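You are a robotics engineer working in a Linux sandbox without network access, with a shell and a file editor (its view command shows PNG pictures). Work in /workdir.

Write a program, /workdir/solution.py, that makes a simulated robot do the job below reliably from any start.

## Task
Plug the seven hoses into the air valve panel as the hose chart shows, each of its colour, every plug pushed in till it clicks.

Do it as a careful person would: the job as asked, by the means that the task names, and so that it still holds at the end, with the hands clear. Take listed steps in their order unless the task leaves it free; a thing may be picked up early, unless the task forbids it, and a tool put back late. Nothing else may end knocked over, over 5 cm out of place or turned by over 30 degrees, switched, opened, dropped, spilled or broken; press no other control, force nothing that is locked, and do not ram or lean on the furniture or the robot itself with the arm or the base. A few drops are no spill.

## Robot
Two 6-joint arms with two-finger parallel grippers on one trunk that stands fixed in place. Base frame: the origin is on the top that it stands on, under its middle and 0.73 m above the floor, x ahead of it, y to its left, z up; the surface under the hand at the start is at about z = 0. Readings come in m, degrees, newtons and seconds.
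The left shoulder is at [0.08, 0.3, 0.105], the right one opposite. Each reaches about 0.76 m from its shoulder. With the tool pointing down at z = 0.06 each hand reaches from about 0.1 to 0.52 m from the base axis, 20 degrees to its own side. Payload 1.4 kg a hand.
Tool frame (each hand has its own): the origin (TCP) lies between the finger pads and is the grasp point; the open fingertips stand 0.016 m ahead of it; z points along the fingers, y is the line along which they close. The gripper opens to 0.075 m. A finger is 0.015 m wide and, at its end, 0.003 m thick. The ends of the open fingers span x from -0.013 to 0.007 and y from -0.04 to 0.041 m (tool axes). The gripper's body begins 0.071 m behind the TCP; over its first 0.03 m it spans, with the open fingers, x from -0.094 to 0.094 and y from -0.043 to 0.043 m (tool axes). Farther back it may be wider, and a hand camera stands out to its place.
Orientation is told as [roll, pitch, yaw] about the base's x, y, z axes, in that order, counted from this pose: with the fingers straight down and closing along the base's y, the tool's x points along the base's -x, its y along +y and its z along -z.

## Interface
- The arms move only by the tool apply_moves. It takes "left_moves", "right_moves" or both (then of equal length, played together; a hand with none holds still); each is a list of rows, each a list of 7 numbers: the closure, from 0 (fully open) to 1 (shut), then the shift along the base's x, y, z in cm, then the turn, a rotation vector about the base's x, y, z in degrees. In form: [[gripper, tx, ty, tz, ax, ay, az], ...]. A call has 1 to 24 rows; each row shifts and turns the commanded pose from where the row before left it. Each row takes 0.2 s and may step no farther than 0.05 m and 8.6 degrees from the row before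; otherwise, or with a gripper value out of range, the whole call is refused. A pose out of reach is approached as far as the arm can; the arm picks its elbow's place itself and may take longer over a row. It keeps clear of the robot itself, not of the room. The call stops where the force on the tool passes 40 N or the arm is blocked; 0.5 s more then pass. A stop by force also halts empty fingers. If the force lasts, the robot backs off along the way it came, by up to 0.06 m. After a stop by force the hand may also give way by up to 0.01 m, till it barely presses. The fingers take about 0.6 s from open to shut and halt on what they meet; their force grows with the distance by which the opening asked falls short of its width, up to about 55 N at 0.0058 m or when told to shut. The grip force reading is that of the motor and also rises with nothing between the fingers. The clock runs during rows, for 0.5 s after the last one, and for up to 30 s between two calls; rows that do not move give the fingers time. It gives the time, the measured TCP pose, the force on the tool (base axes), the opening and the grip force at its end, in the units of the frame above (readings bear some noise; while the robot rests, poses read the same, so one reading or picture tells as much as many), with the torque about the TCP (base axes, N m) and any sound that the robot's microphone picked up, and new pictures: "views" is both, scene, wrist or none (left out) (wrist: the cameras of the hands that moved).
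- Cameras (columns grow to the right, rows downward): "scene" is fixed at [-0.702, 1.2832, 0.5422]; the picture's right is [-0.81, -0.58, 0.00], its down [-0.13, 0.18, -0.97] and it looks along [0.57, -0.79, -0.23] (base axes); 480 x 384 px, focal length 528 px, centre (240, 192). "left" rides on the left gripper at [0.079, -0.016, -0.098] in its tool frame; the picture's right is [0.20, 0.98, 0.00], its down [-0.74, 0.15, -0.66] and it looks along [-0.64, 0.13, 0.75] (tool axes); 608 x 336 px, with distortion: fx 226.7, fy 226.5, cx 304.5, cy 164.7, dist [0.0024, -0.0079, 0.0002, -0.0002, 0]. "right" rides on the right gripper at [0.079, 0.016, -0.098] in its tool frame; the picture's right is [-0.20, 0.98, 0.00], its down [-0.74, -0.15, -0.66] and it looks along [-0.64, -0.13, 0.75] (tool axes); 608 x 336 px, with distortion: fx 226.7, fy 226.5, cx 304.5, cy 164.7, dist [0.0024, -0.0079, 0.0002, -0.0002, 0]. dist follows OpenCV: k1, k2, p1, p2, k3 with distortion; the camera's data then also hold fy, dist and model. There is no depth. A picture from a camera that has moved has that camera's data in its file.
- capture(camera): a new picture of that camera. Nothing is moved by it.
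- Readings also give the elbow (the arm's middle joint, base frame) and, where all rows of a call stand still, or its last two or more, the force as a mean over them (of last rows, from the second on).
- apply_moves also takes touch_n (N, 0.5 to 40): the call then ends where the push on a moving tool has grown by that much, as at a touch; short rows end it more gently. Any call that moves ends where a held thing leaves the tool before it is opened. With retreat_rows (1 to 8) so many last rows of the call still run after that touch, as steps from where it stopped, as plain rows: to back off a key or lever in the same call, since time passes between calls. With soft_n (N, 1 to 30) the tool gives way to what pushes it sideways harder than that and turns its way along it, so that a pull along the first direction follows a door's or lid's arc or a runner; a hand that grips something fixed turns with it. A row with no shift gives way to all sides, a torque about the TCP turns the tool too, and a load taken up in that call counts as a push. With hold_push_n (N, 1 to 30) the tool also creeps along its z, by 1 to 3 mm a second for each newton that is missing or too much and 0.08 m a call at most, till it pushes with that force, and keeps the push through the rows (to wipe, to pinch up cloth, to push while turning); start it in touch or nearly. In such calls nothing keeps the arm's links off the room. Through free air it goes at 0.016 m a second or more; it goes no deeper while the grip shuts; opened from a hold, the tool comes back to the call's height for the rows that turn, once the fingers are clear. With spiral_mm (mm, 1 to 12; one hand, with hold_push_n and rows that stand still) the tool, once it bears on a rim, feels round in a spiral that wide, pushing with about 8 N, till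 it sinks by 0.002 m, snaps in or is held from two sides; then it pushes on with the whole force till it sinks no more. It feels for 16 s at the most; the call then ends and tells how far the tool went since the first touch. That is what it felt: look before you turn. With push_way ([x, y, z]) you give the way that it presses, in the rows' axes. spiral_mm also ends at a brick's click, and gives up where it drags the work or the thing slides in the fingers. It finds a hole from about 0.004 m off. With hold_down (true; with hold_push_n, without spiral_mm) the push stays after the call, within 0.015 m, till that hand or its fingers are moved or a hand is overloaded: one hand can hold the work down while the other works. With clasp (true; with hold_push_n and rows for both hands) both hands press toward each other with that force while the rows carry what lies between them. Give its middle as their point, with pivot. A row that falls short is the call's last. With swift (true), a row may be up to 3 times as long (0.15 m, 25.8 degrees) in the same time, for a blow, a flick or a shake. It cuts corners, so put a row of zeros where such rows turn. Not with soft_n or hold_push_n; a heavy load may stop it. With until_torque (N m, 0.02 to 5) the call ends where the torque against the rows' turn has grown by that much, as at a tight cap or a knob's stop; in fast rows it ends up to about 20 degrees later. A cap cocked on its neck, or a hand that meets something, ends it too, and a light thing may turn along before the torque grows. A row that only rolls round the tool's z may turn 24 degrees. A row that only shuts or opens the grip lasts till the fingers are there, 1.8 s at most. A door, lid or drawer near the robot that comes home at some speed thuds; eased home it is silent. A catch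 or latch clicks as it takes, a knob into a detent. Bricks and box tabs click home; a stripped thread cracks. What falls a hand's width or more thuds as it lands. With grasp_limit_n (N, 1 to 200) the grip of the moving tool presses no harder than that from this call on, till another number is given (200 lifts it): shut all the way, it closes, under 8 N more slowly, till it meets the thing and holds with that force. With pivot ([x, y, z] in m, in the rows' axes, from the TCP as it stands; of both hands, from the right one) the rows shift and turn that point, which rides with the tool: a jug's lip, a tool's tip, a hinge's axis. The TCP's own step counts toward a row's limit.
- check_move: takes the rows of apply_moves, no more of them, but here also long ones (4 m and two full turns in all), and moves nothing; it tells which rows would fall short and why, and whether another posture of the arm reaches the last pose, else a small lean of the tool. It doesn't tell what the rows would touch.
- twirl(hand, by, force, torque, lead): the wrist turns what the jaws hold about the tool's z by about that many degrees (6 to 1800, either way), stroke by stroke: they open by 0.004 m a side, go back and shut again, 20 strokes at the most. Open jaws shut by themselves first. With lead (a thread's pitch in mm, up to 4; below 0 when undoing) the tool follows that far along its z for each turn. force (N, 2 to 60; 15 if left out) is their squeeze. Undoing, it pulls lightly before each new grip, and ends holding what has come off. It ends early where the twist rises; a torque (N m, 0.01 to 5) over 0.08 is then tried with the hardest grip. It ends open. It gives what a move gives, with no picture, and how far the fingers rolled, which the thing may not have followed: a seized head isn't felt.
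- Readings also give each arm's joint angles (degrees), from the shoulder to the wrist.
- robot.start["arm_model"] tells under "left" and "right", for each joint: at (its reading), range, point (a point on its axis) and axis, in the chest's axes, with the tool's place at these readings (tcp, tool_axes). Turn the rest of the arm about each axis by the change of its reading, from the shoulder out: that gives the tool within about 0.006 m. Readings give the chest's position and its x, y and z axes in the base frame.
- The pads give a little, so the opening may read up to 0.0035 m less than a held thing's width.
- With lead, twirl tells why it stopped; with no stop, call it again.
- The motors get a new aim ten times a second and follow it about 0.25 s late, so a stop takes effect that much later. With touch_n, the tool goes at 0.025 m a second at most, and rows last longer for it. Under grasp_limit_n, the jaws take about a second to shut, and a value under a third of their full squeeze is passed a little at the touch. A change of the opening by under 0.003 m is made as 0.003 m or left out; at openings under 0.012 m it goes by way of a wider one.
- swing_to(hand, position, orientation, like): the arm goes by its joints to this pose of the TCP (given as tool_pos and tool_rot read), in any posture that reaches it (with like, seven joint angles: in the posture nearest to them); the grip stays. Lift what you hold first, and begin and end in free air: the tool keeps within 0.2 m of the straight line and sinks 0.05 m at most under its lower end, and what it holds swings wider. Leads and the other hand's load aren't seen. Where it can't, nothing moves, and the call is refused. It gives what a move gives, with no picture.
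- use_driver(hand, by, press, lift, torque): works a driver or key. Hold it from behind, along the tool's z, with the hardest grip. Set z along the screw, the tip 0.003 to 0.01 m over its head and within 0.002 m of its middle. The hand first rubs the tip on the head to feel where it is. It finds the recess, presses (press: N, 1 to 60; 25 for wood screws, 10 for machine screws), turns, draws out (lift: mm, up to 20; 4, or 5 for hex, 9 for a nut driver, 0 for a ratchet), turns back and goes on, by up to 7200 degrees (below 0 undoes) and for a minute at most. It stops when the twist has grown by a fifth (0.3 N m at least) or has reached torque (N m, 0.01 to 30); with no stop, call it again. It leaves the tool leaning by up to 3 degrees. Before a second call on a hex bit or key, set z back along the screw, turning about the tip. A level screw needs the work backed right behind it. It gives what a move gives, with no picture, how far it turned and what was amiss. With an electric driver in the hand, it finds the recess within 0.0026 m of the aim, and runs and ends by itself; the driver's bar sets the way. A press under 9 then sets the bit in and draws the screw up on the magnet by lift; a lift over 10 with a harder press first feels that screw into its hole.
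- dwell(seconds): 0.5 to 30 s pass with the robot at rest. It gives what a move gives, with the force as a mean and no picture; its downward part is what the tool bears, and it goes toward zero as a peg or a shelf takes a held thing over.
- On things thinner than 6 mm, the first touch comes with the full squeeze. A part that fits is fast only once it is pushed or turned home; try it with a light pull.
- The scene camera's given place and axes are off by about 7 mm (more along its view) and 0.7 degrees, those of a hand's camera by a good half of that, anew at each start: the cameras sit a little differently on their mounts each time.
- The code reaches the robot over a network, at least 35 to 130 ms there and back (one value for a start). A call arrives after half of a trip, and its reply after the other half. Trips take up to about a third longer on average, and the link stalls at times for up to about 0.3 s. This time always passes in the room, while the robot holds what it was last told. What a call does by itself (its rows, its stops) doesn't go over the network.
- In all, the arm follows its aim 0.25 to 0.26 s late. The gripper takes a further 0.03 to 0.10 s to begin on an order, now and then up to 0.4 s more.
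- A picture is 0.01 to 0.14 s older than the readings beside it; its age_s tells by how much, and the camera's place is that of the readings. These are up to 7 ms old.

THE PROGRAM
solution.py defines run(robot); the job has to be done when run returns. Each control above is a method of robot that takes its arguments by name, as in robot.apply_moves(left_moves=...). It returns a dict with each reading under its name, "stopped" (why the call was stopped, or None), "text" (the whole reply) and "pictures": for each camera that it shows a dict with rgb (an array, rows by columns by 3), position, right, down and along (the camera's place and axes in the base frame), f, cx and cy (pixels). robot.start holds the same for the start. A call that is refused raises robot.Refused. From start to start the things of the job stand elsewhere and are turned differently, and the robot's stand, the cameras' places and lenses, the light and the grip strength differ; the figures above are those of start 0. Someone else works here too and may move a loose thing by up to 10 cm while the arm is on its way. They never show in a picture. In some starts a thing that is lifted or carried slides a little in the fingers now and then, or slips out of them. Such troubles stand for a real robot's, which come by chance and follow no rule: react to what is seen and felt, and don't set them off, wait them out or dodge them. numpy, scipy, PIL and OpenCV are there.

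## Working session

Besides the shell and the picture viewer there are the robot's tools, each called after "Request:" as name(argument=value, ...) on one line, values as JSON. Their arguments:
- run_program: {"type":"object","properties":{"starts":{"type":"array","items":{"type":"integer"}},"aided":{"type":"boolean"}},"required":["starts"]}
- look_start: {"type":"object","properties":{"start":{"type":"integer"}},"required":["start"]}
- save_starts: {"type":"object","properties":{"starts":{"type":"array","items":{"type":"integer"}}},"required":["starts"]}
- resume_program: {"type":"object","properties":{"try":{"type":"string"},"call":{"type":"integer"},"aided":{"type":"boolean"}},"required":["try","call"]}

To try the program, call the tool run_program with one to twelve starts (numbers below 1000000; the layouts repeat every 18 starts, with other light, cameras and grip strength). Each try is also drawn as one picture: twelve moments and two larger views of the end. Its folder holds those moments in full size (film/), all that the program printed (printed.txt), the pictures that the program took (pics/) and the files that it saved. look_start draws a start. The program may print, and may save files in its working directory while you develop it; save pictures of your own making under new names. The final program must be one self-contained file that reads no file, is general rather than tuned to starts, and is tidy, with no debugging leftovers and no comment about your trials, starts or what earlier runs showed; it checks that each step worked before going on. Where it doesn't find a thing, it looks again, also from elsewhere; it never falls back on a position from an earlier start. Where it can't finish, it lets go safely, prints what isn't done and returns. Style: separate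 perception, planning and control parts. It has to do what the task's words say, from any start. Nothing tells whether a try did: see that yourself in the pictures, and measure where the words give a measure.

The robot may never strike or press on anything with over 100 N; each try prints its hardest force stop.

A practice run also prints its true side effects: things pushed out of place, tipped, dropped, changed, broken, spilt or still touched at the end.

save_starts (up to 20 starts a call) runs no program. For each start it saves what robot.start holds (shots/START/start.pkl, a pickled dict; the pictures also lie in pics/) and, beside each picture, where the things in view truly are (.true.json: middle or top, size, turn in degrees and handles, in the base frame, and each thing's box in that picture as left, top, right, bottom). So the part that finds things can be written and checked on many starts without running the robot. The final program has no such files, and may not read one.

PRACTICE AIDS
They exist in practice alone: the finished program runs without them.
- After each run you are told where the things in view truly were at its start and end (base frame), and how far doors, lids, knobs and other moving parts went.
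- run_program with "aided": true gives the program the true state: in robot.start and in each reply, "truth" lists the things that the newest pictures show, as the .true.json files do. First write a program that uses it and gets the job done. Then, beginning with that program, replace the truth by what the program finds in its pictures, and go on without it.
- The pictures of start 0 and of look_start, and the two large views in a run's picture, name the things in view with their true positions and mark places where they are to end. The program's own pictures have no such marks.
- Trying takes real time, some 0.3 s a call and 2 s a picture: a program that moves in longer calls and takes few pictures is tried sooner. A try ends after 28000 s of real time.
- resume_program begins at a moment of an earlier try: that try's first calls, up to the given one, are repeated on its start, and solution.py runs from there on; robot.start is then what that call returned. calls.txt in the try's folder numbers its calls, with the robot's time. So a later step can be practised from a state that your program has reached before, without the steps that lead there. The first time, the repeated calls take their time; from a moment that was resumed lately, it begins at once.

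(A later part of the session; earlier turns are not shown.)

```bash
cd /workdir; cat src/h_hand.py
```

```text
class Trouble(Exception):
    """A step has not worked out."""


class Hand:
    """What one arm can do: travel, look, and take, stand up, insert and put back a plug."""

    LIGHT_GRIP = 5
    # Steps of a push: how far the plug's tip is aimed under the socket's mouth, and the force.
    PROBE = ((0, 0), (0.0015, 0), (0.003, 0), (0.005, 0.3), (0.007, 1))
    PUSHES = (((0.008, 4), (0.009, 8), (0.011, 12), (0.012, 16), (0.014, 20)), ((0.015, 24), (0.015, 27)))
    SEARCH = np.array([(0, 0), (0, 0), (0, 1.3), (0, -1.3), (0, 0), (1.3, 0), (-1.3, 0), (0, 2.6), (0, -2.6)]) * MM

    def __init__(self, arm, world):
        self.arm, self.world, self.side, self.calibration = arm, world, arm.side, world.calibration
        self.held = self.grasp = self.leash = self.viewpoints = None

    def joints(self, tool):
        q = self.calibration.joints(self.side, tool)
        if q is None or self.arm.kinematics.margin(q) < -1:
            raise Trouble("a pose is out of reach")
        return q

    def run(self, path, **options):
        stopped = self.arm.follow(path, **options)
        if stopped or np.abs(self.arm.q - path[-1]).max() > 6:
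            raise Trouble(f"the {self.side} arm was held up")

    def glide(self, tool, step=0.015, **options):
        self.run([self.joints(pose) for pose in line(self.arm.tool, tool, step)], **options)

    def settle(self, tool, tolerance):
        for _ in range(4):
            if np.linalg.norm((self.arm.tool.p - tool.p) * (1, 1, 0.4)) > tolerance:
                self.glide(tool)

    def feel_down(self, tool, step=0.004):
        """Goes towards a pose until something is touched; returns whether it was."""
        path = [self.joints(pose) for pose in line(self.arm.tool, tool, step)]
        return bool(self.arm.follow(path, rest=0, touch_n=3))

    def back_off(self, shift):
        """Eases any push, then moves by as much of the shift as is in reach."""
        tool = self.arm.tool
        poses = itertools.takewhile(lambda pose: self.calibration.margin(self.side, pose) > 0,
                                    line(tool, tool.shifted(shift), 0.012))
        self.arm.follow([self.arm.q] + [self.joints(pose) for pose in poses], touching=True)

    def travel(self, tool, things, opening=None):
        """Goes to a pose through free air, keeping off these soft things as far as can be."""
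        if opening is not None:
            self.arm.closure = 1 - opening / FULL_OPENING
        width = 0.013 if self.held is not None else round(FULL_OPENING * (1 - self.arm.closure), 3)
        path = plan_route(self.world, SoftThings(things), self.side, self.arm.q, self.joints(tool), width,
                          self.held, self.leash)
        if path is None:
            raise Trouble(f"no free way for the {self.side} hand")
        self.run(path)

    def look(self):
        """A view from this hand, after the panel in it has been used to tell where the hand is."""
        view = self.arm.picture()
        self.calibration.see_panel(self.side, self.arm.q, view, tuple(self.world.seated))
        return view.at(self.calibration.camera(self.side, self.arm.q))

    def find_again(self, grasp, drop=0.0):
        """Updates the grasp from a new view; drop is how much higher the hand was reckoned than it is."""
        view = self.look()
        plug = refind_plug(view.at(view.pose.shifted(-drop * UP)), grasp.plug)
        if plug is not None:
            grasp.plug.pose = plug.pose
        return plug is not None

    def take(self, grasp, things):
        """Takes a plug and lifts it."""
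        way = approach_way(grasp.plug, grasp.tool)
        self.travel(grasp.tool.shifted(0.045 * way), things, PICK_OPENING)
        if not self.find_again(grasp):
            self.world.forget(grasp.plug)
            raise Trouble(f"the {grasp.plug.colour} plug is no longer where it was")
        for correction in range(3):
            drop = self.reach_for(grasp, way)
            if correction == 2 or not self.find_again(grasp, drop):
                break
            error = grasp.tool.p - self.arm.tool.p
            if np.linalg.norm((error - grasp.closing * 0.6 * (error @ grasp.closing))[:2]) < 0.0025:
                break
        self.arm.grip(0.0)
        if not 0.0105 < self.arm.width < 0.0155:
            raise Trouble("the fingers did not close on the plug's body")
        seen = self.arm.tool.shifted(-drop * UP).inverse() @ grasp.plug.pose
        self.held = Pose(seen.p * (1, 0, 1), spin_frame(seen.R[:, 2] * (1, 0, 1), np.array([0.0, 1.0, 0.0])))
        self.grasp = grasp
        self.back_off(0.04 * UP)

    def reach_for(self, grasp, way):
        """Brings the open fingers round the plug; returns the hand's error in height, if it touched."""
        room = self.world.clearance(self.side, grasp.tool, PICK_OPENING)
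        if room > 0.002:
            self.glide(grasp.tool, 0.008)
            self.settle(grasp.tool, 0.002)
            return 0.0
        above = grasp.tool.shifted(-room * UP + 0.008 * way)
        if np.linalg.norm(self.arm.tool.p - above.p) < 0.02:
            self.back_off(0.006 * UP)
        self.glide(above, 0.008)
        if not self.feel_down(grasp.tool.shifted(-(room + 0.012) * UP)):
            return 0.0
        return self.world.clearance(self.side, self.arm.tool, PICK_OPENING)

    @property
    def tip(self):
        return (self.arm.tool @ self.held).apply(UP * STEM_END)

    def measure_held(self, view, miss):
        """Measures how the plug lies between the fingers; keeps what was known where it is hidden."""
        if self.arm.width < 0.0095:
            raise Trouble("the plug has slipped out")
        view = view.at(self.calibration.mount(self.side))
        held, clear = fit_held_plug(view, self.grasp.plug.colour, self.held, miss)
        if held is None or (clear and not -0.0155 < hold_place(held) < 0.003):
            raise Trouble("the plug does not sit well in the fingers")
        upright = UPRIGHT[0] < hold_angle(held) < UPRIGHT[1]
        self.held = held if clear or not upright else slid_to(view, self.held, miss)

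    def see_held(self):
        self.measure_held(self.look(), off_pads)

    def see_held_again(self):
        """The same for a plug whose distance from the camera is already known."""
        eye, before = self.calibration.mount(self.side).p, self.held

        def distance(held):
            return np.linalg.norm(held.apply(UP * BODY_HALF) - eye)

        self.measure_held(self.look(), lambda held: distance(held) - distance(before))

    def see_pressed(self):
        """A view, and the tool's pose by that view, while a push bends the arm."""
        view, calibration = self.arm.picture(), self.calibration.strained(self.side)
        calibration.see_panel(self.side, self.arm.q, view, tuple(self.world.seated))
        return view, calibration.tool(self.side, self.arm.q)

    def stand_up(self, swivel, things):
        """Turns the plug between the pads against a wall until it points straight down."""
        self.travel(swivel.pose(self.world, self.held, 0.0, 0.008)[0].shifted(0.025 * UP), things)
        before = hold_angle(self.held)
        self.see_held()
        if abs(hold_angle(self.held) - before) > 0.3:
            return
        self.arm.grip(0.0, self.LIGHT_GRIP)
        self.glide(swivel.pose(self.world, self.held, 0.0, 0.006)[0], 0.008)
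        inward, path, loads = self.calibration.panel.R @ swivel.inward, [], []
        for share, gap, force in ([(0, 0.003, 0), (0, 0, 1.5), (0, 0, 2.5), (0, 0, 2.5)]
                                  + [(share, 0, 2.5) for share in np.linspace(0, 1, 17)[1:]] + [(1, 0, 3.5)]):
            tool, held, tip = swivel.pose(self.world, self.held, share, gap)
            path.append(self.joints(tool))
            loads.append(self.arm.load_for(path[-1], tip, inward * force))
        self.run(path, loads=loads)
        self.held = held
        self.arm.grip(0.0)
        self.back_off(0.035 * UP - 0.008 * inward)
        self.see_held()

    def hover(self, insertion, offset, heights, tolerance):
        """Lowers the plug's tip in small steps until it stands still over a point near the socket's mouth."""
        for step, height in enumerate(heights + heights[-1:] * 4):
            error = self.world.mouth(insertion.socket) + offset + UP * height - self.tip
            if step >= len(heights) and np.linalg.norm(error[:2]) < tolerance:
                return
            self.arm.nudge(self.tip, np.r_[error, turn_between(self.arm.tool.R, insertion.tool(self.world, self.held).R)])

    def gauge(self, insertion):
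        """Rests the plug's tip on the socket's collar, which tells how far it is from the camera."""
        self.hover(insertion, 0.005 * insertion.closing, (0.004,), 0.0015)
        if self.feel_down(self.arm.tool.shifted(-(self.tip[2] - COLLAR_TOP + 0.011) * UP), 0.002):
            view, tool = self.see_pressed()
            self.measure_held(view, lambda held: (tool @ held).apply(UP * STEM_END)[2] - COLLAR_TOP)

    def press(self, insertion, steps, touching):
        """Pushes the plug straight down; returns how far its tip then seems to be under the socket's mouth."""
        mouth, start = self.world.mouth(insertion.socket), self.arm.goal if touching else self.arm.q
        tool = self.calibration.tool(self.side, start)
        height = (tool @ self.held).apply(UP * STEM_END)[2] - mouth[2]
        path = [self.joints(tool.shifted(-(height + depth) * UP)) for depth, _ in steps]
        loads = [self.arm.load_for(q, mouth, -UP * force) for q, (_, force) in zip(path, steps)]
        self.arm.follow(path, loads, rest=1, touching=touching)
        return mouth[2] - self.tip[2]

    def find_mouth(self, insertion):
        """Feels for the socket until the stem sinks in."""
        for aside, ahead in self.SEARCH:
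            offset = aside * insertion.closing + ahead * np.cross(insertion.closing, UP)
            self.back_off((self.world.mouth(insertion.socket) + offset - self.tip) * (1, 1, 0) + 0.005 * UP)
            self.hover(insertion, offset, (0.003,), 0.0015)
            self.see_held_again()
            self.hover(insertion, offset, (0.0015,), 0.0005)
            if self.press(insertion, self.PROBE, False) > 0.003:
                return
        raise Trouble(f"the mouth of socket {insertion.socket} was not found")

    def insert(self, insertion, things):
        """Pushes the plug into the socket till it clicks; returns False if it has to be planned anew."""
        self.travel(insertion.tool(self.world, self.held, 0.014).shifted(0.005 * insertion.closing), things)
        self.see_held()
        if min(self.calibration.margin(self.side, insertion.tool(self.world, self.held, height))
               for height in (0.006, -0.014)) < 1:
            return False
        clicks = self.arm.clicks
        self.gauge(insertion)
        self.find_mouth(insertion)
        for steps in self.PUSHES:
            if self.arm.clicks == clicks:
                self.press(insertion, steps, True)
        self.arm.follow([self.joints(self.calibration.tool(self.side, self.arm.goal).shifted(MM * UP))], touching=True)
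        if self.arm.clicks == clicks:
            self.back_off(0.03 * UP)
            raise Trouble(f"the plug did not click in socket {insertion.socket}")
        self.release()
        return True

    def release(self):
        self.arm.grip(0.025)
        self.held = self.grasp = self.leash = None
        self.back_off(0.045 * unit(UP - self.arm.tool.R[:, 2]))

    def put_back(self, things):
        """Sets a plug that is still held down where it was taken, or else where the hand is, and lets go."""
        if self.held is not None and self.arm.width > 0.003:
            try:
                self.travel(self.grasp.tool.shifted(0.04 * UP), things)
                self.feel_down(self.arm.tool.shifted(-0.045 * UP))
            except Trouble:
                pass
        self.release()
```

```bash
cd /workdir; cat src/i_job.py; cat dev/trace.py dev/e_lean.py dev/ed.py
```

```text
# ======================================================================================
# The job
# ======================================================================================

class Job:
    TRIES = 9

    def __init__(self, robot):
        start = robot.start
        kinematics = {side: Kinematics(side, start["arm_model"][side], start["chest position"]) for side in SIDES}
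        mounts = {side: read_pose(start, side).inverse() @ View(start["pictures"][side]).pose for side in SIDES}
        self.robot, self.calibration = robot, Calibration(kinematics, mounts)
        self.world = World(self.calibration)
        self.hands = {side: Hand(Arm(robot, side, self.calibration), self.world) for side in SIDES}
        self.active, self.lost_at = None, None

    # ---------------------------------------------------------------- moving about

    def rest_pose(self, side):
        kinematics = self.calibration.kinematics[side]
        swing = kinematics.sign * 0.8
        return Pose(np.r_[kinematics.base[:2], 0.19] + 0.22 * heading(swing), leaning(swing, 0.4))

    def use(self, side, things):
        """The hand of that side, after the other one has made room."""
        if self.active not in (None, side):
            self.hands[self.active].travel(self.rest_pose(self.active), things)
        self.active = side
        return self.hands[side]

    def look_from_best(self, choose, things, least):
        """The view from the pose that choose(viewpoints, joints, soft things) likes best, or None."""
        soft, options = SoftThings(things), []
        for side, hand in self.hands.items():
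            worth, tool = choose(hand.viewpoints, hand.arm.q, soft)
            options.append((worth * (1.0 if side == self.active else 0.6), side, tool))
        worth, side, tool = max(options, key=lambda option: option[0])
        if worth <= least:
            return None
        hand = self.use(side, things)
        hand.travel(tool, things, FULL_OPENING)
        return self.take_in(hand.look())

    # ---------------------------------------------------------------- finding things

    def take_in(self, view):
        """Notes the chart in a view and drops the plugs that have gone; returns it without the panel."""
        world = self.world
        view = view.behind(self.calibration.panel, panel_boxes(tuple(world.seated)))
        for dot in find_chart_dots(view, self.calibration.panel):
            world.dot = dot if world.dot is None else (world.dot + dot) / 2
        for plug in list(world.plugs):
            around = plug.pose.p + grid((-0.01, 0, 0.01), (-0.01, 0, 0.01), [0.0])
            if (shows_well(view.of(plug.colour), around).all()
                    and fullness(view, plug.colour, around, 0.004).max() < 0.3):
                world.forget(plug)
        return view

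    def on_table(self, points):
        """Which points lie where a plug can lie on the table and be reached."""
        reach = np.linalg.norm(points[:, None, :2] - POSTS[1:, :2], axis=2).min(1)
        return (points[:, 0] > 0.0) & (reach < 0.68) & (self.world.gaps(points) > 0.003)

    def note_lying(self, view):
        for colour in COLOURS:
            for plug in find_lying_plugs(view, colour, self.on_table):
                if plug.score > 0.85:
                    self.world.note(plug)

    def find_panel(self):
        """Looks over the table with both hands until the panel's edges are matched; returns the views."""
        shots = []
        for swings in ((-0.6,), (-1.1, 0.0), (0.5,)):
            for side, hand in self.hands.items():
                arm = hand.arm
                for swing in np.multiply(swings, arm.kinematics.sign):
                    tool = Pose(np.r_[arm.kinematics.base[:2], 0.14] + 0.3 * heading(swing), leaning(swing, 0.0))
                    hand.run(joint_line(arm.q, arm.kinematics.inverse(tool)))
                    view = arm.picture()
                    shots.append((*search_panel(view.at(self.calibration.camera(side, arm.q))), side, arm.q, view))
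                hand.run(joint_line(arm.q, arm.kinematics.inverse(self.rest_pose(side))))
            shots.sort(key=lambda shot: -shot[0])
            self.calibration.place_panel(shots[0][1])
            views, matched = [], 0
            for _, _, side, q, view in shots:
                self.calibration.arm_moved(side, q)
                matched = max(matched, self.calibration.see_panel(side, q, view, ()))
                views.append(view.at(self.calibration.camera(side, q)))
            if shots[0][0] > 150 and matched > 130:
                return views
        raise Trouble("the valve panel was not found")

    def survey(self, enough, views=(), middle=None):
        """Looks over the table round the panel, or round a point, until enough() or all is seen."""
        places = grid(np.arange(0.06, 0.7, 0.03), np.arange(-0.81, 0.82, 0.03), [BODY_FLAT])
        if middle is None:
            distance = box_distance(self.calibration.panel.local(places), np.r_[PLATE, -1, 1][None])[:, 0]
            weights = np.exp(-(distance / 0.16) ** 2)
        else:
            weights = np.exp(-(np.linalg.norm(places - middle, axis=1) / 0.13) ** 2)
        keep = self.on_table(places) & (weights > 0.02)
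        places, weights, views = places[keep], weights[keep], list(views)
        for _ in range(16):
            for view in views:
                self.note_lying(view)
                weights[np.all([shows_well(view, places + shift) for shift in 0.015 * np.r_[np.eye(3), -np.eye(3)]],
                               axis=0)] *= 0.1
            if enough():
                return
            views = [self.look_from_best(lambda poses, q, soft: poses.to_cover(places, weights, q, soft),
                                         self.world.soft_things(), 0.2)]
            if views[0] is None:
                return

    def scan(self, colour, middle, radius, likely, anchor=None):
        """A plug of this colour, in any posture within a radius, that is not among the known ones."""
        world, views = self.world, []
        things = world.soft_things() + ([] if anchor is None else world.hanging_hose(anchor))
        around = middle * (1, 1, 0) + np.array([r * heading(a) + UP * z for r in np.array([0.25, 0.5, 0.8]) * radius
                                                for a in np.arange(12) * math.pi / 6 for z in (0.01, 0.045)])
        near = likely * (1, 1, 0) + grid((-0.025, 0, 0.025), (-0.025, 0, 0.025), (0.015, 0.05))
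        places, plug = near, None

        def allowed(points):
            known = np.array([other.pose.p for other in world.loose(colour)] + [(9.0, 9.0, 9.0)])
            return ((world.gaps(points) > 0.003) & (np.linalg.norm((points - middle)[:, :2], axis=1) < radius)
                    & (cKDTree(known).query(points)[0] > 0.018))

        def likelihood(candidate):
            if anchor is None:
                return candidate.score
            ties = np.mean([joined(view, colour, world.seat(anchor).p, candidate.pose.p) for view in views])
            return candidate.score + ties - 10 * max(0.0, world.hose_needed(anchor, candidate.pose) - HOSE_LENGTHS[colour])

        for count in range(1, 10):
            free = places[world.gaps(places) > 0.002]
            view = self.look_from_best(lambda poses, q, soft: poses.to_inspect(free, views, q, soft), things, 0.0)
            if view is None:
                break
            views.append(view)
            if count > 1:
                plug = max(find_plugs(views, colour, allowed, middle, radius), key=likelihood, default=None)
            if plug is None:
                places = near if count < 3 else around
                continue
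            places = plug.pose.apply(np.outer((-0.012, 0.0, 0.012), UP))
            if sum(view.of(colour).shows(places).all() for view in views) >= 3 or (plug.score > 0.9 and count > 1):
                break
        return plug

    def candidates(self, colour, anchor):
        """The plugs from which the next one is to be taken."""
        world = self.world
        if anchor is not None:
            plug = self.scan(colour, world.mouth(anchor), 0.75 * HOSE_LENGTHS[colour], self.lost_at, anchor)
            if plug is None:
                world.forget(*world.loose(colour))
                raise Trouble(f"the other plug of the hose in socket {anchor} was not found")
            return [plug]
        if self.lost_at is not None:
            count = len(world.loose(colour))
            self.survey(lambda: len(world.loose(colour)) > count, middle=self.lost_at)
            plug = None if len(world.loose(colour)) > count else self.scan(colour, self.lost_at, 0.18, self.lost_at)
            if plug is not None:
                world.note(plug)
            self.lost_at = None
        if not world.loose(colour):
            self.survey(lambda: world.loose(colour))
        if not world.loose(colour):
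            self.lost_at = self.calibration.panel.p
            raise Trouble(f"no loose {colour} plug was found")
        return world.loose(colour)

    # ---------------------------------------------------------------- plugging

    def plug_in(self, colour, sockets, anchor, daring):
        """Brings one plug of a hose into one of the sockets."""
        world = self.world
        plugs = self.candidates(colour, anchor)
        planner, goal = Planner(world, colour, sockets, anchor, daring), world.mouth(sockets[0])
        _, grasp = planner.grasp(plugs, lambda option: 5 * np.linalg.norm(option.plug.pose.p - goal)
                                 + 0.4 * (option.side != self.active))
        if grasp is None:
            raise Trouble(f"no {colour} plug can be reached")
        partner = world.partner(grasp.plug)
        things = world.soft_things() + ([] if anchor is None else world.hanging_hose(anchor, grasp.plug))
        hand = self.use(grasp.side, things)
        self.lost_at = grasp.plug.pose.p
        hand.take(grasp, things)
        world.forget(grasp.plug, partner)
        hand.leash = None if anchor is None else (anchor, HOSE_LENGTHS[colour])
        aside = 0.0 if partner is None else np.sign(grasp.closing @ (partner.pose.p - grasp.plug.pose.p))
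        planner, things = Planner(world, colour, sockets, anchor, daring), world.soft_things()
        for _ in range(4):
            cost, insertion = planner.insertion(hand.side, hand.held, hand.arm.q, aside)
            swivel_cost, swivel = planner.swivel(hand.side, hand.held, hand.arm.q)
            if swivel_cost < cost:
                hand.stand_up(swivel, things)
            elif insertion is None:
                break
            elif hand.insert(insertion, things):
                world.seated[insertion.socket] = colour
                self.lost_at = goal + 0.055 * aside * insertion.closing if anchor is None else None
                return
        raise Trouble("the plug could not be brought upright")

    def connect(self, colour, sockets):
        """Plugs one hose in at both ends, trying anew after any trouble."""
        failures = 0
        while failures < self.TRIES:
            empty = [n for n in sockets if n not in self.world.seated]
            if not empty:
                return
            anchor = next((n for n in sockets if n not in empty), None)
            if anchor is not None and self.lost_at is None:
                self.lost_at = self.world.mouth(anchor)
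            try:
                self.plug_in(colour, empty, anchor, 0.4 * failures)
            except (Trouble, self.robot.Refused) as trouble:
                failures += 1
                print(f"Hose {sockets[0]}-{sockets[1]}: {trouble}; trying again.")
                self.recover()
        self.lost_at = None

    def recover(self):
        hand = self.hands[self.active or SIDES[0]]
        holding_plug = hand.held is not None
        hand.put_back(self.world.soft_things())
        if holding_plug:
            self.lost_at = hand.arm.tool.p

    def prepare(self):
        for side, hand in self.hands.items():
            self.calibration.see_fingers(side, View(self.robot.start["pictures"][side]), hand.arm.width)
        views = [self.take_in(view) for view in self.find_panel()]
        for side, hand in self.hands.items():
            lens = View(self.robot.start["pictures"][side]).at(self.calibration.mount(side))
            hand.viewpoints = Viewpoints(self.world, side, lens.cut_off(gripper_horizon(lens, side, FULL_OPENING)))
        self.survey(lambda: len(self.world.plugs) >= 2 * len(CHART), views)

    def run(self):
        self.prepare()
        for colour, *sockets in CHART:
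            self.connect(colour, sockets)
        self.hands[self.active].travel(self.rest_pose(self.active), self.world.soft_things())


def run(robot):
    Job(robot).run()


# ---------------- dev harness ----------------
import pickle, time, traceback, os, sys, types
np.set_printoptions(suppress=True, precision=1, linewidth=220)
SPY=None; T0=time.time(); DEPTH=[0]; D=math.degrees
def log(*a):
    with open('dev.txt','a') as f: print('[%d]'%(SPY.n if SPY else 0)+' '*DEPTH[0],*a,file=f)
class Spy:
    def __init__(s,robot,n0=0):
        s.r=robot; s.start=robot.start; s.Refused=robot.Refused; s.n=n0; s.truth=[]; s.t=0; s.pics=0; s.last=None
    def __getattr__(s,name):
        if name.startswith('__'): raise AttributeError(name)
        f=getattr(s.r,name)
        def g(**k):
            try: r=f(**k)
            except s.Refused as e: log('REFUSED',e); raise
            s.n+=1; s.t=r.get('time_s',s.t)
            if name=='capture': s.truth=r.get('truth',[]); s.pics+=1; cv2.imwrite('p%04d_%s.jpg'%(s.n,k['camera']),r['pictures'][k['camera']]['rgb'][...,2::-1],[1,92])
            if r.get('stopped'): log('STOP',r['stopped'][:110])
            for l in r['text'].split('\n'):
                if not l.startswith(('left_','right_','time_s','chest','stopped','left joints','right joints')) and name!='capture' and l.strip(): log('>',l[:200])
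            return r
        return g
    def __reduce__(s): return (dict,())
def hs(h): return 'none' if h is None else 'p%s phi %.0f along %.1f'%(h.p*1000,D(hold_angle(h)),hold_place(h)*1000)
def ps(p): return 'none' if p is None else '%s %s ax%s sc %.2f'%(p.colour,(p.pose.p*1000).round(),(p.axis*10),p.score)
def near_truth(colour,x):
    P=[t for t in SPY.truth if t['name']==colour+' hose plug']
    if not P: return None
    return min(P,key=lambda t:np.linalg.norm(np.array(t['centre'])-x))
def ts(colour,pose):
    x=pose.apply(UP*0.0031); t=near_truth(colour,x)
    return '' if t is None else '| truth d%s tilt %s (est %.0f)'%(((np.array(t['centre'])-x)*1000).round(),t['tilt'],D(math.acos(min(1,abs(pose.R[2,2])))))
def wrap(owner,name,before=None,after=None):
    f=owner[name] if isinstance(owner,dict) else getattr(owner,name)
    def g(*a,**k):
        if before: log(name,before(*a,**k))
        DEPTH[0]+=1; t=time.time()
        try: r=f(*a,**k)
        except Trouble as e:
            if not hasattr(e,'said'): e.said=1; log('TROUBLE',name,e)
            raise
        finally: DEPTH[0]-=1
        if after: log(name,'->',after(r,*a,**k),'(%.1fs)'%(time.time()-t) if time.time()-t>1.5 else '')
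        return r
    if isinstance(owner,dict): owner[name]=g
    else: setattr(owner,name,g)
def tl(T): return '%s h %.0f lean %.0f'%((T.p*1000).round(),D(math.atan2(-T.R[0,1],T.R[1,1])),D(math.acos(min(1,-T.R[2,2]))))
def tipof(h,i): return ((h.arm.tool@h.held).apply(UP*STEM_END)-h.world.mouth(i.socket))*1000
def save_ck(job,*a):
    JOB[0]=job; vp={s:h.viewpoints for s,h in job.hands.items()}
    for h in job.hands.values(): h.viewpoints=None; h.arm.reply=None
    pickle.dump(job,open('ck_%d.pkl'%SPY.n,'wb'))
    if not os.path.exists('lens.pkl'): pickle.dump({s:v.lens for s,v in vp.items()},open('lens.pkl','wb'))
    for s,h in job.hands.items(): h.viewpoints=vp[s]
    return '==== %s sim %.0f real %.0f pics %d'%(a,SPY.t,time.time()-T0,SPY.pics)
G=globals()
_fhp=fit_held_plug
def fit_held_plug(view,colour,expected,miss):
    h=JOB[0].hands[JOB[0].active]; v=copy.copy(view); v.grey=v.colours=None; v.horizon=v.horizon>0
    with open('held.pkl','ab') as f: pickle.dump((SPY.n,h.side,v,colour,expected,h.arm.tool,SPY.truth,h.arm.width),f)
    r=_fhp(view,colour,expected,miss)
    if not r[1] and abs(hold_angle(expected)-1.45)<0.5: log('UNCLEAR',hs(r[0]))
    return r
JOB=[None]
wrap(Job,'plug_in',save_ck)
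wrap(Job,'find_panel',None,lambda r,j:'%d views %s'%(len(r),j.calibration.state[:3]*1000))
wrap(Job,'survey',None,lambda r,j,*a,**k:'%s dot %s'%([len(j.world.loose(c)) for c in COLOURS],j.world.dot is not None))
wrap(Job,'scan',None,lambda r,j,c,*a,**k:ps(r)+(ts(c,r.pose) if r else ''))
wrap(G,'find_plugs',None,lambda r,v,*a:'%d views: '%len(v)+'; '.join(ps(p) for p in r))
wrap(Hand,'take',lambda h,g,t:'%s %s | %s | tool %s'%(g.side,ps(g.plug),hs(g.held),tl(g.tool)),lambda r,h,*a:'%s w %.1f'%(hs(h.held),h.arm.width*1000))
wrap(Hand,'find_again',None,lambda r,h,g,drop=0:'%s %s drop %.1f err %s %s'%(r,ps(g.plug),drop*1000,(g.tool.p-h.arm.tool.p)*1000,ts(g.plug.colour,g.plug.pose)))
wrap(Hand,'measure_held',None,lambda r,h,*a:'%s w %.1f %s'%(hs(h.held),h.arm.width*1000,ts(h.grasp.plug.colour,h.arm.tool@h.held)))
wrap(Hand,'stand_up',lambda h,s,t:'%s sense %d slope %.0f end %.0f'%((s.spot[:2]*1000).round(),s.sense,D(s.slope),D(s.angle)))
wrap(Hand,'insert',lambda h,i,t:'%d %s'%(i.socket,tl(i.tool(h.world,h.held))),lambda r,*a:r)
wrap(Hand,'press',lambda h,i,*a:'from %s'%tipof(h,i),lambda r,h,i,*a:'tip %s F %s w %.1f'%(tipof(h,i),h.arm.force,h.arm.width*1000))
wrap(Hand,'hover',None,lambda r,h,i,o,*a:'tip %s off %s'%(tipof(h,i),o[:2]*1000))
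wrap(Hand,'gauge',None,lambda r,h,i:'tip %s F %s'%(tipof(h,i),h.arm.force))
wrap(Arm,'nudge',lambda a,p,t:t[:3]*1000)
def _sp(r,h):
    d=h.arm.tool.twist_to(r[1]); x=h.held.apply(UP*STEM_END)
    with open('flex.pkl','ab') as f: pickle.dump((h.side,h.arm.q,h.arm.tool,r[1],x,h.arm.force,h.arm.goal,h.arm.load,h.arm.lead),f)
    return 'flex %s rot %s F %s'%((r[1].apply(x)-h.tip)*1000,np.degrees(d[3:]),h.arm.force)
wrap(Hand,'see_pressed',None,_sp)
_look=Hand.look
def look(h):
    x=np.array([0,0,0.045]); a=h.arm.tool.apply(x); v=_look(h); d=(h.arm.tool.apply(x)-a)*1000
    if h.held is not None: log('look moved',d)
    return v
Hand.look=look
wrap(Hand,'put_back',lambda *a:'')
wrap(Hand,'travel',None,lambda r,h,T,*a:'%s %s F %s'%(h.side,tl(T),h.arm.force))
for n in ('run','glide','joints'): wrap(Hand,n)
_run=run
def run(robot):
    global SPY
    m=types.ModuleType('<run_path>'); m.__dict__.update(globals()); sys.modules['<run_path>']=m
    SPY=Spy(robot,RESUME[1] if RESUME else 0)
    try:
        if not RESUME: _run(SPY)
        else:
            job=pickle.load(open('/workdir/runs/%s/ck_%d.pkl'%RESUME,'rb')); job.robot=SPY
            lens=pickle.load(open('/workdir/runs/%s/lens.pkl'%RESUME[0],'rb'))
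            for s,h in job.hands.items(): h.arm.robot=SPY; h.viewpoints=Viewpoints(job.world,s,lens[s])
            job.prepare=lambda:None
            del job.prepare; Job.prepare=lambda j:None
            job.run()
    except Stop: log('stopped by harness')
    except Exception: log(traceback.format_exc()); print(traceback.format_exc()[-400:])
    log('END sim %.0f real %.0f pics %d'%(SPY.t,time.time()-T0,SPY.pics))
class Stop(BaseException): pass
COUNT=[0]
_plug_in=Job.plug_in
def _limited(*a):
    COUNT[0]+=1
    if COUNT[0]>LIMIT: save_ck(a[0]); raise Stop
    return _plug_in(*a)
Job.plug_in=_limited
CHART=(("blue",1,4),("yellow",7,8),("blue",3,6),("yellow",5,10),("blue",2,9))
_pr=Hand.press
def pr(h,i,steps,t):
    r=_pr(h,i,steps,t); v,T=h.see_pressed(); P=T@h.held
    log('TRUE tip',(P.apply(UP*STEM_END)-h.world.mouth(i.socket))*1000,'tilt',np.degrees(P.R[:2,2]),ts(h.grasp.plug.colour,P)); return r
Hand.press=pr
Job.connect=lambda j,c,s:(setattr(j,'lost_at',None),_one(j,c,s))
def _one(j,c,s):
    try: j.plug_in(c,list(s),None,0.0)
    except Trouble as e: j.recover()
def sub(p,*pairs):
    s=open(p).read()
    for a,b in zip(pairs[::2],pairs[1::2]):
        assert s.count(a)==1,(p,a,s.count(a)); s=s.replace(a,b)
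    open(p,'w').write(s)
def between(p,a,b,new):
    s=open(p).read(); i=s.index(a); j=s.index(b,i) if b else len(s); open(p,'w').write(s[:i]+new+s[j:])
A,B,C,Dd,E_,F,G,H,I=['/workdir/src/'+n+'.py' for n in 'a_model b_geometry c_track d_plug e_world f_plan g_arm h_hand i_job'.split()]
```

```bash
cd /workdir; cat src/e_world.py src/f_plan.py
```

```text
# ======================================================================================
# Planning: what stands where
# ======================================================================================

@functools.cache
def hand_model(side, opening):
    """The hand as boxes in the tool frame, points on them, and the room that each point needs."""
    x0, thickness, z0, z1 = FINGER_STEPS.T
    finger = np.c_[x0, 0 * x0 + 0.0075, 0 * x0 + opening / 2, thickness + opening / 2, z0, z1]

    def mirrored(boxes):
        return boxes[:, [0, 1, 3, 2, 4, 5]] * [1, 1, -1, -1, 1, 1]

    boxes = np.vstack([finger, mirrored(finger), HAND_BOXES if side == "left" else mirrored(HAND_BOXES)])
    points = np.vstack([grid(*[np.linspace(low, high, 2 + int((high - low) / 0.016)) for low, high in box.reshape(3, 2)])
                        for box in boxes])
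    points = points[(box_distance(points, boxes).min(1) > -1e-6) & (points[:, 2] > -0.135)]
    return boxes, points, 0.06 * (FINGERTIP - points[:, 2])


def pair_up(plugs):
    """The pairs among plugs of one colour that lie like the two ends of one hose."""
    def misfit(a, b):
        gap = b.pose.p - a.pose.p
        return (abs(np.linalg.norm(gap) - PLUG_SPACING) / 0.03 + np.linalg.norm(a.axis - b.axis)
                + abs(gap @ (a.axis + b.axis)) / 0.1)

    def best(rest):
        if len(rest) < 2:
            return 0.0, []
        options = [best(rest[1:])]
        for other in rest[1:]:
            if misfit(rest[0], other) < 2:
                cost, pairs = best([plug for plug in rest[1:] if plug is not other])
                options.append((cost + misfit(rest[0], other) - 2, pairs + [(rest[0], other)]))
        return min(options, key=lambda option: option[0])

    return best(list(plugs)[:10])[1]


class World:
    """The panel with its seated plugs, the chart and the loose plugs, as far as they are known."""

    def __init__(self, calibration):
        self.calibration = calibration
        self.dot, self.seated, self.plugs = None, {}, []

    def mouth(self, socket):
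        return self.calibration.panel.apply(np.r_[SOCKETS[socket], COLLAR_TOP])

    def outlet(self, socket):
        """Where the hose leaves a plug that is seated in this socket."""
        return self.mouth(socket) + UP * (BODY_HALF - CONE_END)

    def seat(self, socket):
        return plug_pose(self.mouth(socket) + UP * BODY_HALF, -UP)

    def note(self, plug):
        """Enters a loose plug in place of what was known there; returns whether it is new."""
        twins = [other for other in self.loose(plug.colour) if np.linalg.norm(other.pose.p - plug.pose.p) < 0.015]
        self.forget(*twins)
        self.plugs.append(plug)
        return not twins

    def forget(self, *plugs):
        self.plugs = [plug for plug in self.plugs if plug not in plugs]

    def loose(self, colour):
        return [plug for plug in self.plugs if plug.colour == colour]

    def pairs(self):
        return [pair for colour in COLOURS for pair in pair_up(self.loose(colour))]

    def partner(self, plug):
        return next((b if a is plug else a for a, b in self.pairs() if plug in (a, b)), None)

    def hose_needed(self, anchor, plug_pose):
        """How much hose it takes to reach from a socket to a plug without a sharp bend."""
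        chord = plug_pose.apply(UP * CONE_END) - self.outlet(anchor)
        bends = np.arccos(np.clip([unit(chord)[2], unit(chord) @ plug_pose.R[:, 2]], -1, 1))
        return np.linalg.norm(chord) + 0.018 * (bends - np.sin(bends)).sum()

    def chart_gap(self, points):
        """Distance from the chart's stand; without its dot, from wherever it may be."""
        x, y, z = self.calibration.panel.local(points).T
        front, beside = PLATE[1] + 0.005, np.abs(y + 0.01) - 0.34
        if self.dot is not None:
            front = np.maximum(front, self.dot[0] - CHART_FOOT - 0.13 * np.abs(y - self.dot[1]))
            beside = np.maximum(y - self.dot[1] - CHART_LEFT, self.dot[1] - CHART_RIGHT - y)
        ahead = (front - x) * math.cos(CHART_LEAN) + z * math.sin(CHART_LEAN)
        return np.max([ahead, beside, z - CHART_TOP], axis=0)

    def gaps(self, points):
        """Each point's distance from the nearest hard thing."""
        posts = np.linalg.norm(points[:, None, :2] - POSTS[:, :2], axis=2) - POSTS[:, 2]
        gaps = np.min([points[:, 2], self.chart_gap(points), np.maximum(posts, points[:, 2:] - POSTS[:, 3]).min(1)], 0)
        local = self.calibration.panel.local(points)
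        near = (local[:, 2] < 0.11) & (np.abs(local[:, :2]) < (0.18, 0.22)).all(1)
        boxes = np.vstack([panel_boxes(tuple(self.seated)), np.r_[PLATE, 0, PLATE_TOP]])
        gaps[near] = np.minimum(gaps[near], box_distance(local[near], boxes).min(1, initial=1.0))
        return gaps

    def clearance(self, side, tool, opening):
        _, points, room = hand_model(side, opening)
        return (self.gaps(tool.apply(points)) - room).min()

    def soft_things(self, without=None):
        """Points on the hoses and loose plugs, each with what it costs to touch it."""
        things = [(np.zeros((0, 3)), 0.0)]
        for colour, a, b in CHART:
            if a in self.seated and b in self.seated:
                things.append((hose_curve(self.outlet(a), UP, self.outlet(b), UP, HOSE_LENGTHS[colour]), 0.1))
        for a, b in self.pairs():
            if without not in (a, b):
                things.append((hose_curve(a.rear, -a.axis, b.rear, -b.axis, HOSE_LENGTHS[a.colour]), 0.5))
        things += [(plug.pose.apply(np.outer(np.linspace(CONE_END, STEM_END, 6), UP)), 1.0)
                   for plug in self.plugs if plug is not without]
        return things

    def hanging_hose(self, anchor, plug=None):
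        """The same for a hose with one plug seated; without the other's place, wherever it may hang."""
        start, length = self.outlet(anchor), HOSE_LENGTHS[self.seated[anchor]]
        if plug is not None:
            return [(hose_curve(start, UP, plug.rear, -plug.axis, length), 0.15)]
        return [(hose_curve(start, UP, start + 0.06 * heading(angle) - 0.02 * UP, UP, length), 0.05)
                for angle in np.arange(6) * math.pi / 3]


class SoftThings:
    """Tells how badly a hand would brush against things that give way."""

    def __init__(self, things):
        self.points = np.vstack([points for points, _ in things])
        self.weights = np.concatenate([np.full(len(points), weight) for points, weight in things])

    def cost(self, side, tool, opening, margin=0.01):
        local = tool.local(self.points)
        near = (np.abs(local - [0, 0, -0.08]) < np.add((0.1, 0.065, 0.1), margin)).all(1)
        gaps = box_distance(local[near], hand_model(side, opening)[0]).min(1, initial=1.0)
        return float(np.clip(1 - gaps / margin, 0, 1) @ self.weights[near])


# ======================================================================================
# Planning: ways, viewpoints, grasps and insertions
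# ======================================================================================

def joint_line(start, end, step=7.0):
    """Joint readings on the straight way to the end, without the start."""
    count = math.ceil(np.abs(end - start).max() / step)
    return [start + (end - start) * k / count for k in range(1, count + 1)]


def raised(kinematics, q, level):
    """Joint readings with the tool lifted to a level, leaning and drawing in where it has to."""
    tool = kinematics.forward(q)
    if tool.p[2] > level - 0.01:
        return q
    out = heading(-kinematics.sign * math.radians(q[0]))
    for lean, inward in sorted(grid(np.arange(0, 0.9, 0.15), np.arange(0, 0.2, 0.025)).tolist(),
                               key=lambda option: option[0] + 12 * option[1]):
        lifted = kinematics.inverse(Pose(np.r_[tool.p[:2], level] - inward * out,
                                         turn(np.cross(out, UP) * lean) @ tool.R))
        if lifted is not None and kinematics.margin(lifted) > 1:
            return lifted
    return q


def plan_route(world, soft, side, start, end, opening, held=None, leash=None):
    """The joint path that lifts, crosses and lowers the hand with the least risk, or None.

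    leash is the socket and the length of a hose whose other plug is held.
    """
    calibration, options = world.calibration, []
    kinematics = calibration.kinematics[side]
    for level in (0.0, 0.075, 0.1, 0.13, 0.17, 0.21, 0.26):
        stops = [start, raised(kinematics, start, level), raised(kinematics, end, level), end]
        if options and stops[1] is start and stops[2] is end:
            continue
        path = [q for a, b in zip(stops, stops[1:]) for q in joint_line(a, b)] or [end]
        checked = [q for a, b in zip(stops, stops[1:]) for q in joint_line(a, b, 4.0)][:-1]
        cost, least = 0.03 * len(checked), 1.0
        for q in checked:
            tool = calibration.tool(side, q)
            gap = world.clearance(side, tool, opening)
            if held is not None:
                gap = min(gap, world.gaps((tool @ held).apply([UP * STEM_END]))[0] - 0.004)
            if leash is not None:
                cost += max(0.0, world.hose_needed(leash[0], tool @ held) + 0.02 - leash[1]) / 0.015
            cost += 3 * max(0.0, 1 - gap / 0.02) ** 2 + 0.3 * soft.cost(side, tool, opening, 0.02)
            least = min(least, gap)
        options.append((cost if least > -0.004 else np.inf, path))
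    cost, path = min(options, key=lambda option: option[0])
    return path if cost < np.inf else None


class Viewpoints:
    """Poses of one hand from which to look, and the choice of the next one."""

    def __init__(self, world, side, lens):
        """lens is a view from this hand, with the open fingers cut out."""
        self.world, self.side = world, side
        self.lens, self.tools, joints = lens.at(Pose(np.zeros(3), np.eye(3))), [], []
        kinematics = world.calibration.kinematics[side]
        for swing, reach, z, roll, lean in grid(kinematics.sign * np.radians(np.arange(-78, 91, 12)),
                                                np.arange(0.15, 0.5, 0.055), (0.11, 0.15, 0.21), np.radians((-90, -45, 0, 45, 90)), (0.0, 0.45)):
            R = leaning(swing, lean) @ turn(UP * roll)
            tool = Pose(np.r_[kinematics.base[:2], z] + reach * heading(swing), R)
            q = kinematics.inverse(tool)
            if q is not None and kinematics.margin(q) > 0:
                self.tools.append(tool)
                joints.append(q)
        cameras = [tool @ world.calibration.mount(side) for tool in self.tools]
        self.joints, self.eyes = np.array(joints), np.array([camera.p for camera in cameras])
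        self.axes = np.array([camera.R for camera in cameras])

    def sight(self, points):
        """For each pose and point: whether it is in the picture, and the ray to it."""
        rays = points - self.eyes[:, None]
        return self.lens.shows(rays @ self.axes, border=20), rays

    def best(self, gains, q, soft):
        """The best worth and pose among those that are free, given what each would show."""
        worth = gains / (1 + np.abs(self.joints - q)[:, :5].max(1) / 120 + np.abs(self.joints - q)[:, 5] / 300)
        best = (0.0, None)
        for k in np.argsort(-worth)[:400]:
            tool = self.tools[k]
            if worth[k] <= best[0]:
                break
            if (self.world.calibration.margin(self.side, tool) > 3
                    and self.world.clearance(self.side, tool, FULL_OPENING) > 0.02):
                value = worth[k] / (1 + 4 * soft.cost(self.side, tool, FULL_OPENING, 0.02))
                best = max(best, (value, tool), key=lambda option: option[0])
        return best

    def to_cover(self, points, weights, q, soft):
        """The pose that shows the most of these places on the table."""
        shown, rays = self.sight(points)
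        steep = np.linalg.norm(rays, axis=2) < np.minimum(0.36, -2.0 * rays[..., 2])
        return self.best((shown & steep) @ weights, q, soft)

    def to_inspect(self, points, views, q, soft):
        """The pose that shows these points from near by and from a new side."""
        shown, rays = self.sight(points)
        gains = shown * np.minimum(1, 0.2 / np.linalg.norm(rays, axis=2)) ** 2
        for view in views:
            parallax = np.linalg.norm(unit(rays) - unit(points - view.pose.p), axis=2)
            gains *= np.where(view.shows(points), np.minimum(1, parallax / 0.8), 1)
        panel, boxes = self.world.calibration.panel, panel_boxes(tuple(self.world.seated))
        for k in np.nonzero(gains.any(1))[0]:
            gains[k] *= first_hit(boxes, panel.local(self.eyes[k]), rays[k] @ panel.R) > 0.98
        return self.best(gains.sum(1), q, soft)


@dataclass
class Grasp:
    """A way to take a plug: with which hand, along which line, and how it then lies in the tool."""
    side: str
    plug: Plug
    closing: np.ndarray
    held: Pose

    @property
    def tool(self):
        return tool_for(self.plug.pose.p, self.plug.axis, self.closing, self.held)


@dataclass
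class Insertion:
    socket: int
    closing: np.ndarray

    def tool(self, world, held, height=BODY_HALF - STEM_END):
        """The tool's pose with the plug's tip this high over the socket's mouth."""
        return tool_for(world.mouth(self.socket) + UP * (height + STEM_END), -UP, self.closing, held)


@dataclass
class Swivel:
    """A push against a block's wall that turns the plug between the pads until it points down."""
    spot: np.ndarray
    inward: np.ndarray
    sense: int
    slope: float
    angle: float

    TIP_HEIGHT = 0.012

    def pose(self, world, held, share, gap=0.0):
        """The tool's pose, the plug in the tool and its tip when this share of the turn is done."""
        panel = world.calibration.panel
        inward, slope = panel.R @ self.inward, self.slope + share * (math.pi / 2 - self.slope)
        sin, cos = math.sin(slope), math.cos(slope)
        off = max(STEM_RADIUS * sin, 0.0068 * sin - (STEM_END - BODY_HALF) * cos) + gap
        tip = panel.apply(self.spot) - inward * off + UP * (self.TIP_HEIGHT + STEM_RADIUS * cos)
        held, axis = swivelled(held, (1 - share) * hold_angle(held) + share * self.angle), inward * cos - UP * sin
        return tool_for(tip - STEM_END * axis, axis, self.sense * skew(UP) @ inward, held), held, tip


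class Planner:
    """Chooses how to bring a plug of one hose into one of the given sockets.

    anchor is the socket that already holds the hose's other plug, if any. Each choice comes with a
    cost; daring adds chance to the costs, so that a new try differs from one that failed.
    """

    ANGLES = np.radians(np.arange(55, 116, 5))
    SPOTS = [(np.r_[a + (b - a) * t, 0.0], heading(wall[4])) for wall in WALLS for a, b in [(wall[:2], wall[2:4])]
             for t in np.linspace(0, 1, 2 + int(np.linalg.norm(b - a) / 0.025))]

    def __init__(self, world, colour, sockets, anchor, daring=0.0):
        self.world, self.sockets, self.anchor, self.length = world, sockets, anchor, HOSE_LENGTHS[colour]
        self.random, self.daring = np.random.default_rng(int(1000 * daring)), daring
        self.soft = SoftThings(world.soft_things())

    def pose_cost(self, side, tool, opening, soft, squeeze=0.0):
        margin = self.world.calibration.margin(side, tool)
        if margin < 3:
            return np.inf
        clearance = self.world.clearance(side, tool, opening) + squeeze
        if clearance < 0:
            return np.inf
        return (max(0.0, 1 - margin / 12) + max(0.0, 1 - clearance / 0.005) + soft.cost(side, tool, opening)
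                + self.daring * self.random.random())

    def landing_cost(self, place):
        """How hard it would be to take the hose's other plug if it came to hang at this place."""
        posts = [self.world.mouth(n) for n in self.world.seated]
        crowding = sum(max(0.0, 1 - np.linalg.norm((place - post)[:2]) / 0.06) for post in posts)
        on_panel = box_distance(self.world.calibration.panel.local([place]), np.r_[PLATE, -1, 1][None])[0, 0]
        return 2 * crowding + np.clip(0.5 - 20 * on_panel, 0, 1) + (self.world.chart_gap(place[None])[0] < 0.05)

    def insertions(self, side, held):
        """All ways to push this held plug home, with their costs."""
        options, kinematics = [], self.world.calibration.kinematics[side]
        for (rank, socket), angle in itertools.product(enumerate(self.sockets), np.radians(np.arange(0, 360, 15))):
            insertion = Insertion(socket, heading(angle))
            tool = insertion.tool(self.world, held)
            if self.world.calibration.margin(side, tool.shifted(0.03 * UP)) < 2:
                continue
            cost = self.pose_cost(side, tool, 0.025, self.soft)
            if cost < np.inf:
                _, at, axes = kinematics.chain(kinematics.inverse(tool))
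                levers = np.cross(axes[3:], self.world.mouth(socket) - at[3:])[:, 2]
                options.append((cost + 1.5 * rank + (np.linalg.norm(levers) / 0.07) ** 2, insertion))
        return options

    @functools.cache
    def insertion_cost(self, side, degrees):
        if not 50 <= degrees <= 120:
            return np.inf
        return min((cost for cost, _ in self.insertions(side, holding(math.radians(degrees), END_HOLD))),
                   default=np.inf)

    def insertion(self, side, held, q, aside):
        """The best insertion from these joint readings; the other plug hangs on that side of the tool."""
        def total(option):
            cost, insertion = option
            place = self.world.mouth(insertion.socket) + 0.055 * aside * insertion.closing
            roll = self.world.calibration.kinematics[side].inverse(insertion.tool(self.world, held))[5]
            return cost + abs(aside) * self.landing_cost(place) + (abs(roll - q[5]) / 150) ** 2

        return min(self.insertions(side, held), key=total, default=(np.inf, None))

    @functools.cache
    def wall_cost(self, side, spot, sense, slope, degrees):
        """The cost of standing at a wall with the plug at this slope and at this angle in the tool."""
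        swivel = Swivel(*self.SPOTS[spot], sense, math.radians(slope), 0.0)
        tool, held, _ = swivel.pose(self.world, holding(math.radians(degrees), END_HOLD), 0.0)
        if self.anchor is not None and self.world.hose_needed(self.anchor, tool @ held) > self.length - 0.025:
            return np.inf
        if self.world.calibration.margin(side, tool.shifted(0.03 * UP)) < 2:
            return np.inf
        return self.pose_cost(side, tool, 0.013, self.soft) + 0.5 * max(0.0, 0.9 + tool.R[2, 2]) / 0.1

    def swivels(self, side, degrees):
        """All ways to stand a plug upright that lies at this angle in the tool; costs include the insertion."""
        options, sense = [], 1 if degrees > 85 else -1
        goal = self.world.mouth(self.sockets[0])
        for spot, slope in itertools.product(range(len(self.SPOTS)), (25, 40, 55)):
            start = self.wall_cost(side, spot, sense, slope, degrees)
            start += 3 * np.linalg.norm(self.world.calibration.panel.apply(self.SPOTS[spot][0]) - goal)
            for end in range(60, 111, 10):
                if start < np.inf and sense * (degrees - end) >= 15:
                    cost = start + self.insertion_cost(side, end) + 1.0
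                    if cost < np.inf:
                        options.append((cost + self.wall_cost(side, spot, sense, 90, end),
                                        Swivel(*self.SPOTS[spot], sense, math.radians(slope), math.radians(end))))
        return [option for option in options if option[0] < np.inf]

    def swivel(self, side, held, q):
        """The best swivel from these joint readings, with its cost."""
        calibration = self.world.calibration

        def total(option):
            start = calibration.kinematics[side].inverse(option[1].pose(self.world, held, 0.0)[0])
            return np.inf if start is None else option[0] + (np.abs(start - q).max() / 150) ** 2

        for cost, swivel in sorted(self.swivels(side, 5 * round(math.degrees(hold_angle(held)) / 5)), key=total):
            tools = [swivel.pose(self.world, held, share)[0] for share in np.linspace(0, 1, 6)]
            if all(calibration.margin(side, tool) > 1 and self.world.clearance(side, tool, 0.013) > -0.001
                   for tool in tools):
                return cost, swivel
        return np.inf, None

    @functools.cache
    def ending_cost(self, side, degrees):
        return min([self.insertion_cost(side, degrees)] + [cost for cost, _ in self.swivels(side, degrees)])

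    def grasps(self, plug):
        """All ways to take the plug, with their costs."""
        hose = [] if self.anchor is None else self.world.hanging_hose(self.anchor, plug)
        soft, options = SoftThings(self.world.soft_things(plug) + hose), []
        for degrees, spin in itertools.product(range(-30, 211, 10), np.radians(np.arange(0, 360, 10))):
            closing = plug.pose.R @ heading(spin)
            for along in (END_HOLD, MIDDLE_HOLD) if 60 <= degrees <= 110 else (END_HOLD,):
                held = holding(math.radians(degrees), along)
                tool = tool_for(plug.pose.p, plug.axis, closing, held)
                if tool.R[2, 2] > -0.7:
                    continue
                for side in SIDES:
                    cost = self.pose_cost(side, tool, PICK_OPENING, soft, 0.0055)
                    above = tool.shifted(0.04 * approach_way(plug, tool))
                    if cost < np.inf:
                        cost += 0.5 * self.pose_cost(side, above, PICK_OPENING, soft) + 0.5 * abs(closing[2])
                        options.append((cost + 0.5 * (along == END_HOLD), degrees, Grasp(side, plug, closing, held)))
        return options

    def grasp(self, plugs, extra):
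        """The best grasp on any of the plugs; extra(grasp) is what else counts against it."""
        best = (np.inf, None)
        options = [(cost + extra(grasp), degrees, grasp) for plug in plugs for cost, degrees, grasp in self.grasps(plug)]
        for cost, degrees, grasp in sorted(options, key=lambda option: option[0]):
            if cost < best[0]:
                direct = hold_place(grasp.held) > END_HOLD + MM
                rest = (self.insertion_cost if direct else self.ending_cost)(grasp.side, degrees)
                best = min(best, (cost + rest, grasp), key=lambda option: option[0])
        return best


def approach_way(plug, tool):
    """The direction from which the open fingers come to a plug."""
    return UP if abs(plug.axis[2]) < 0.4 else unit(UP - 2 * tool.R[:, 2])
```

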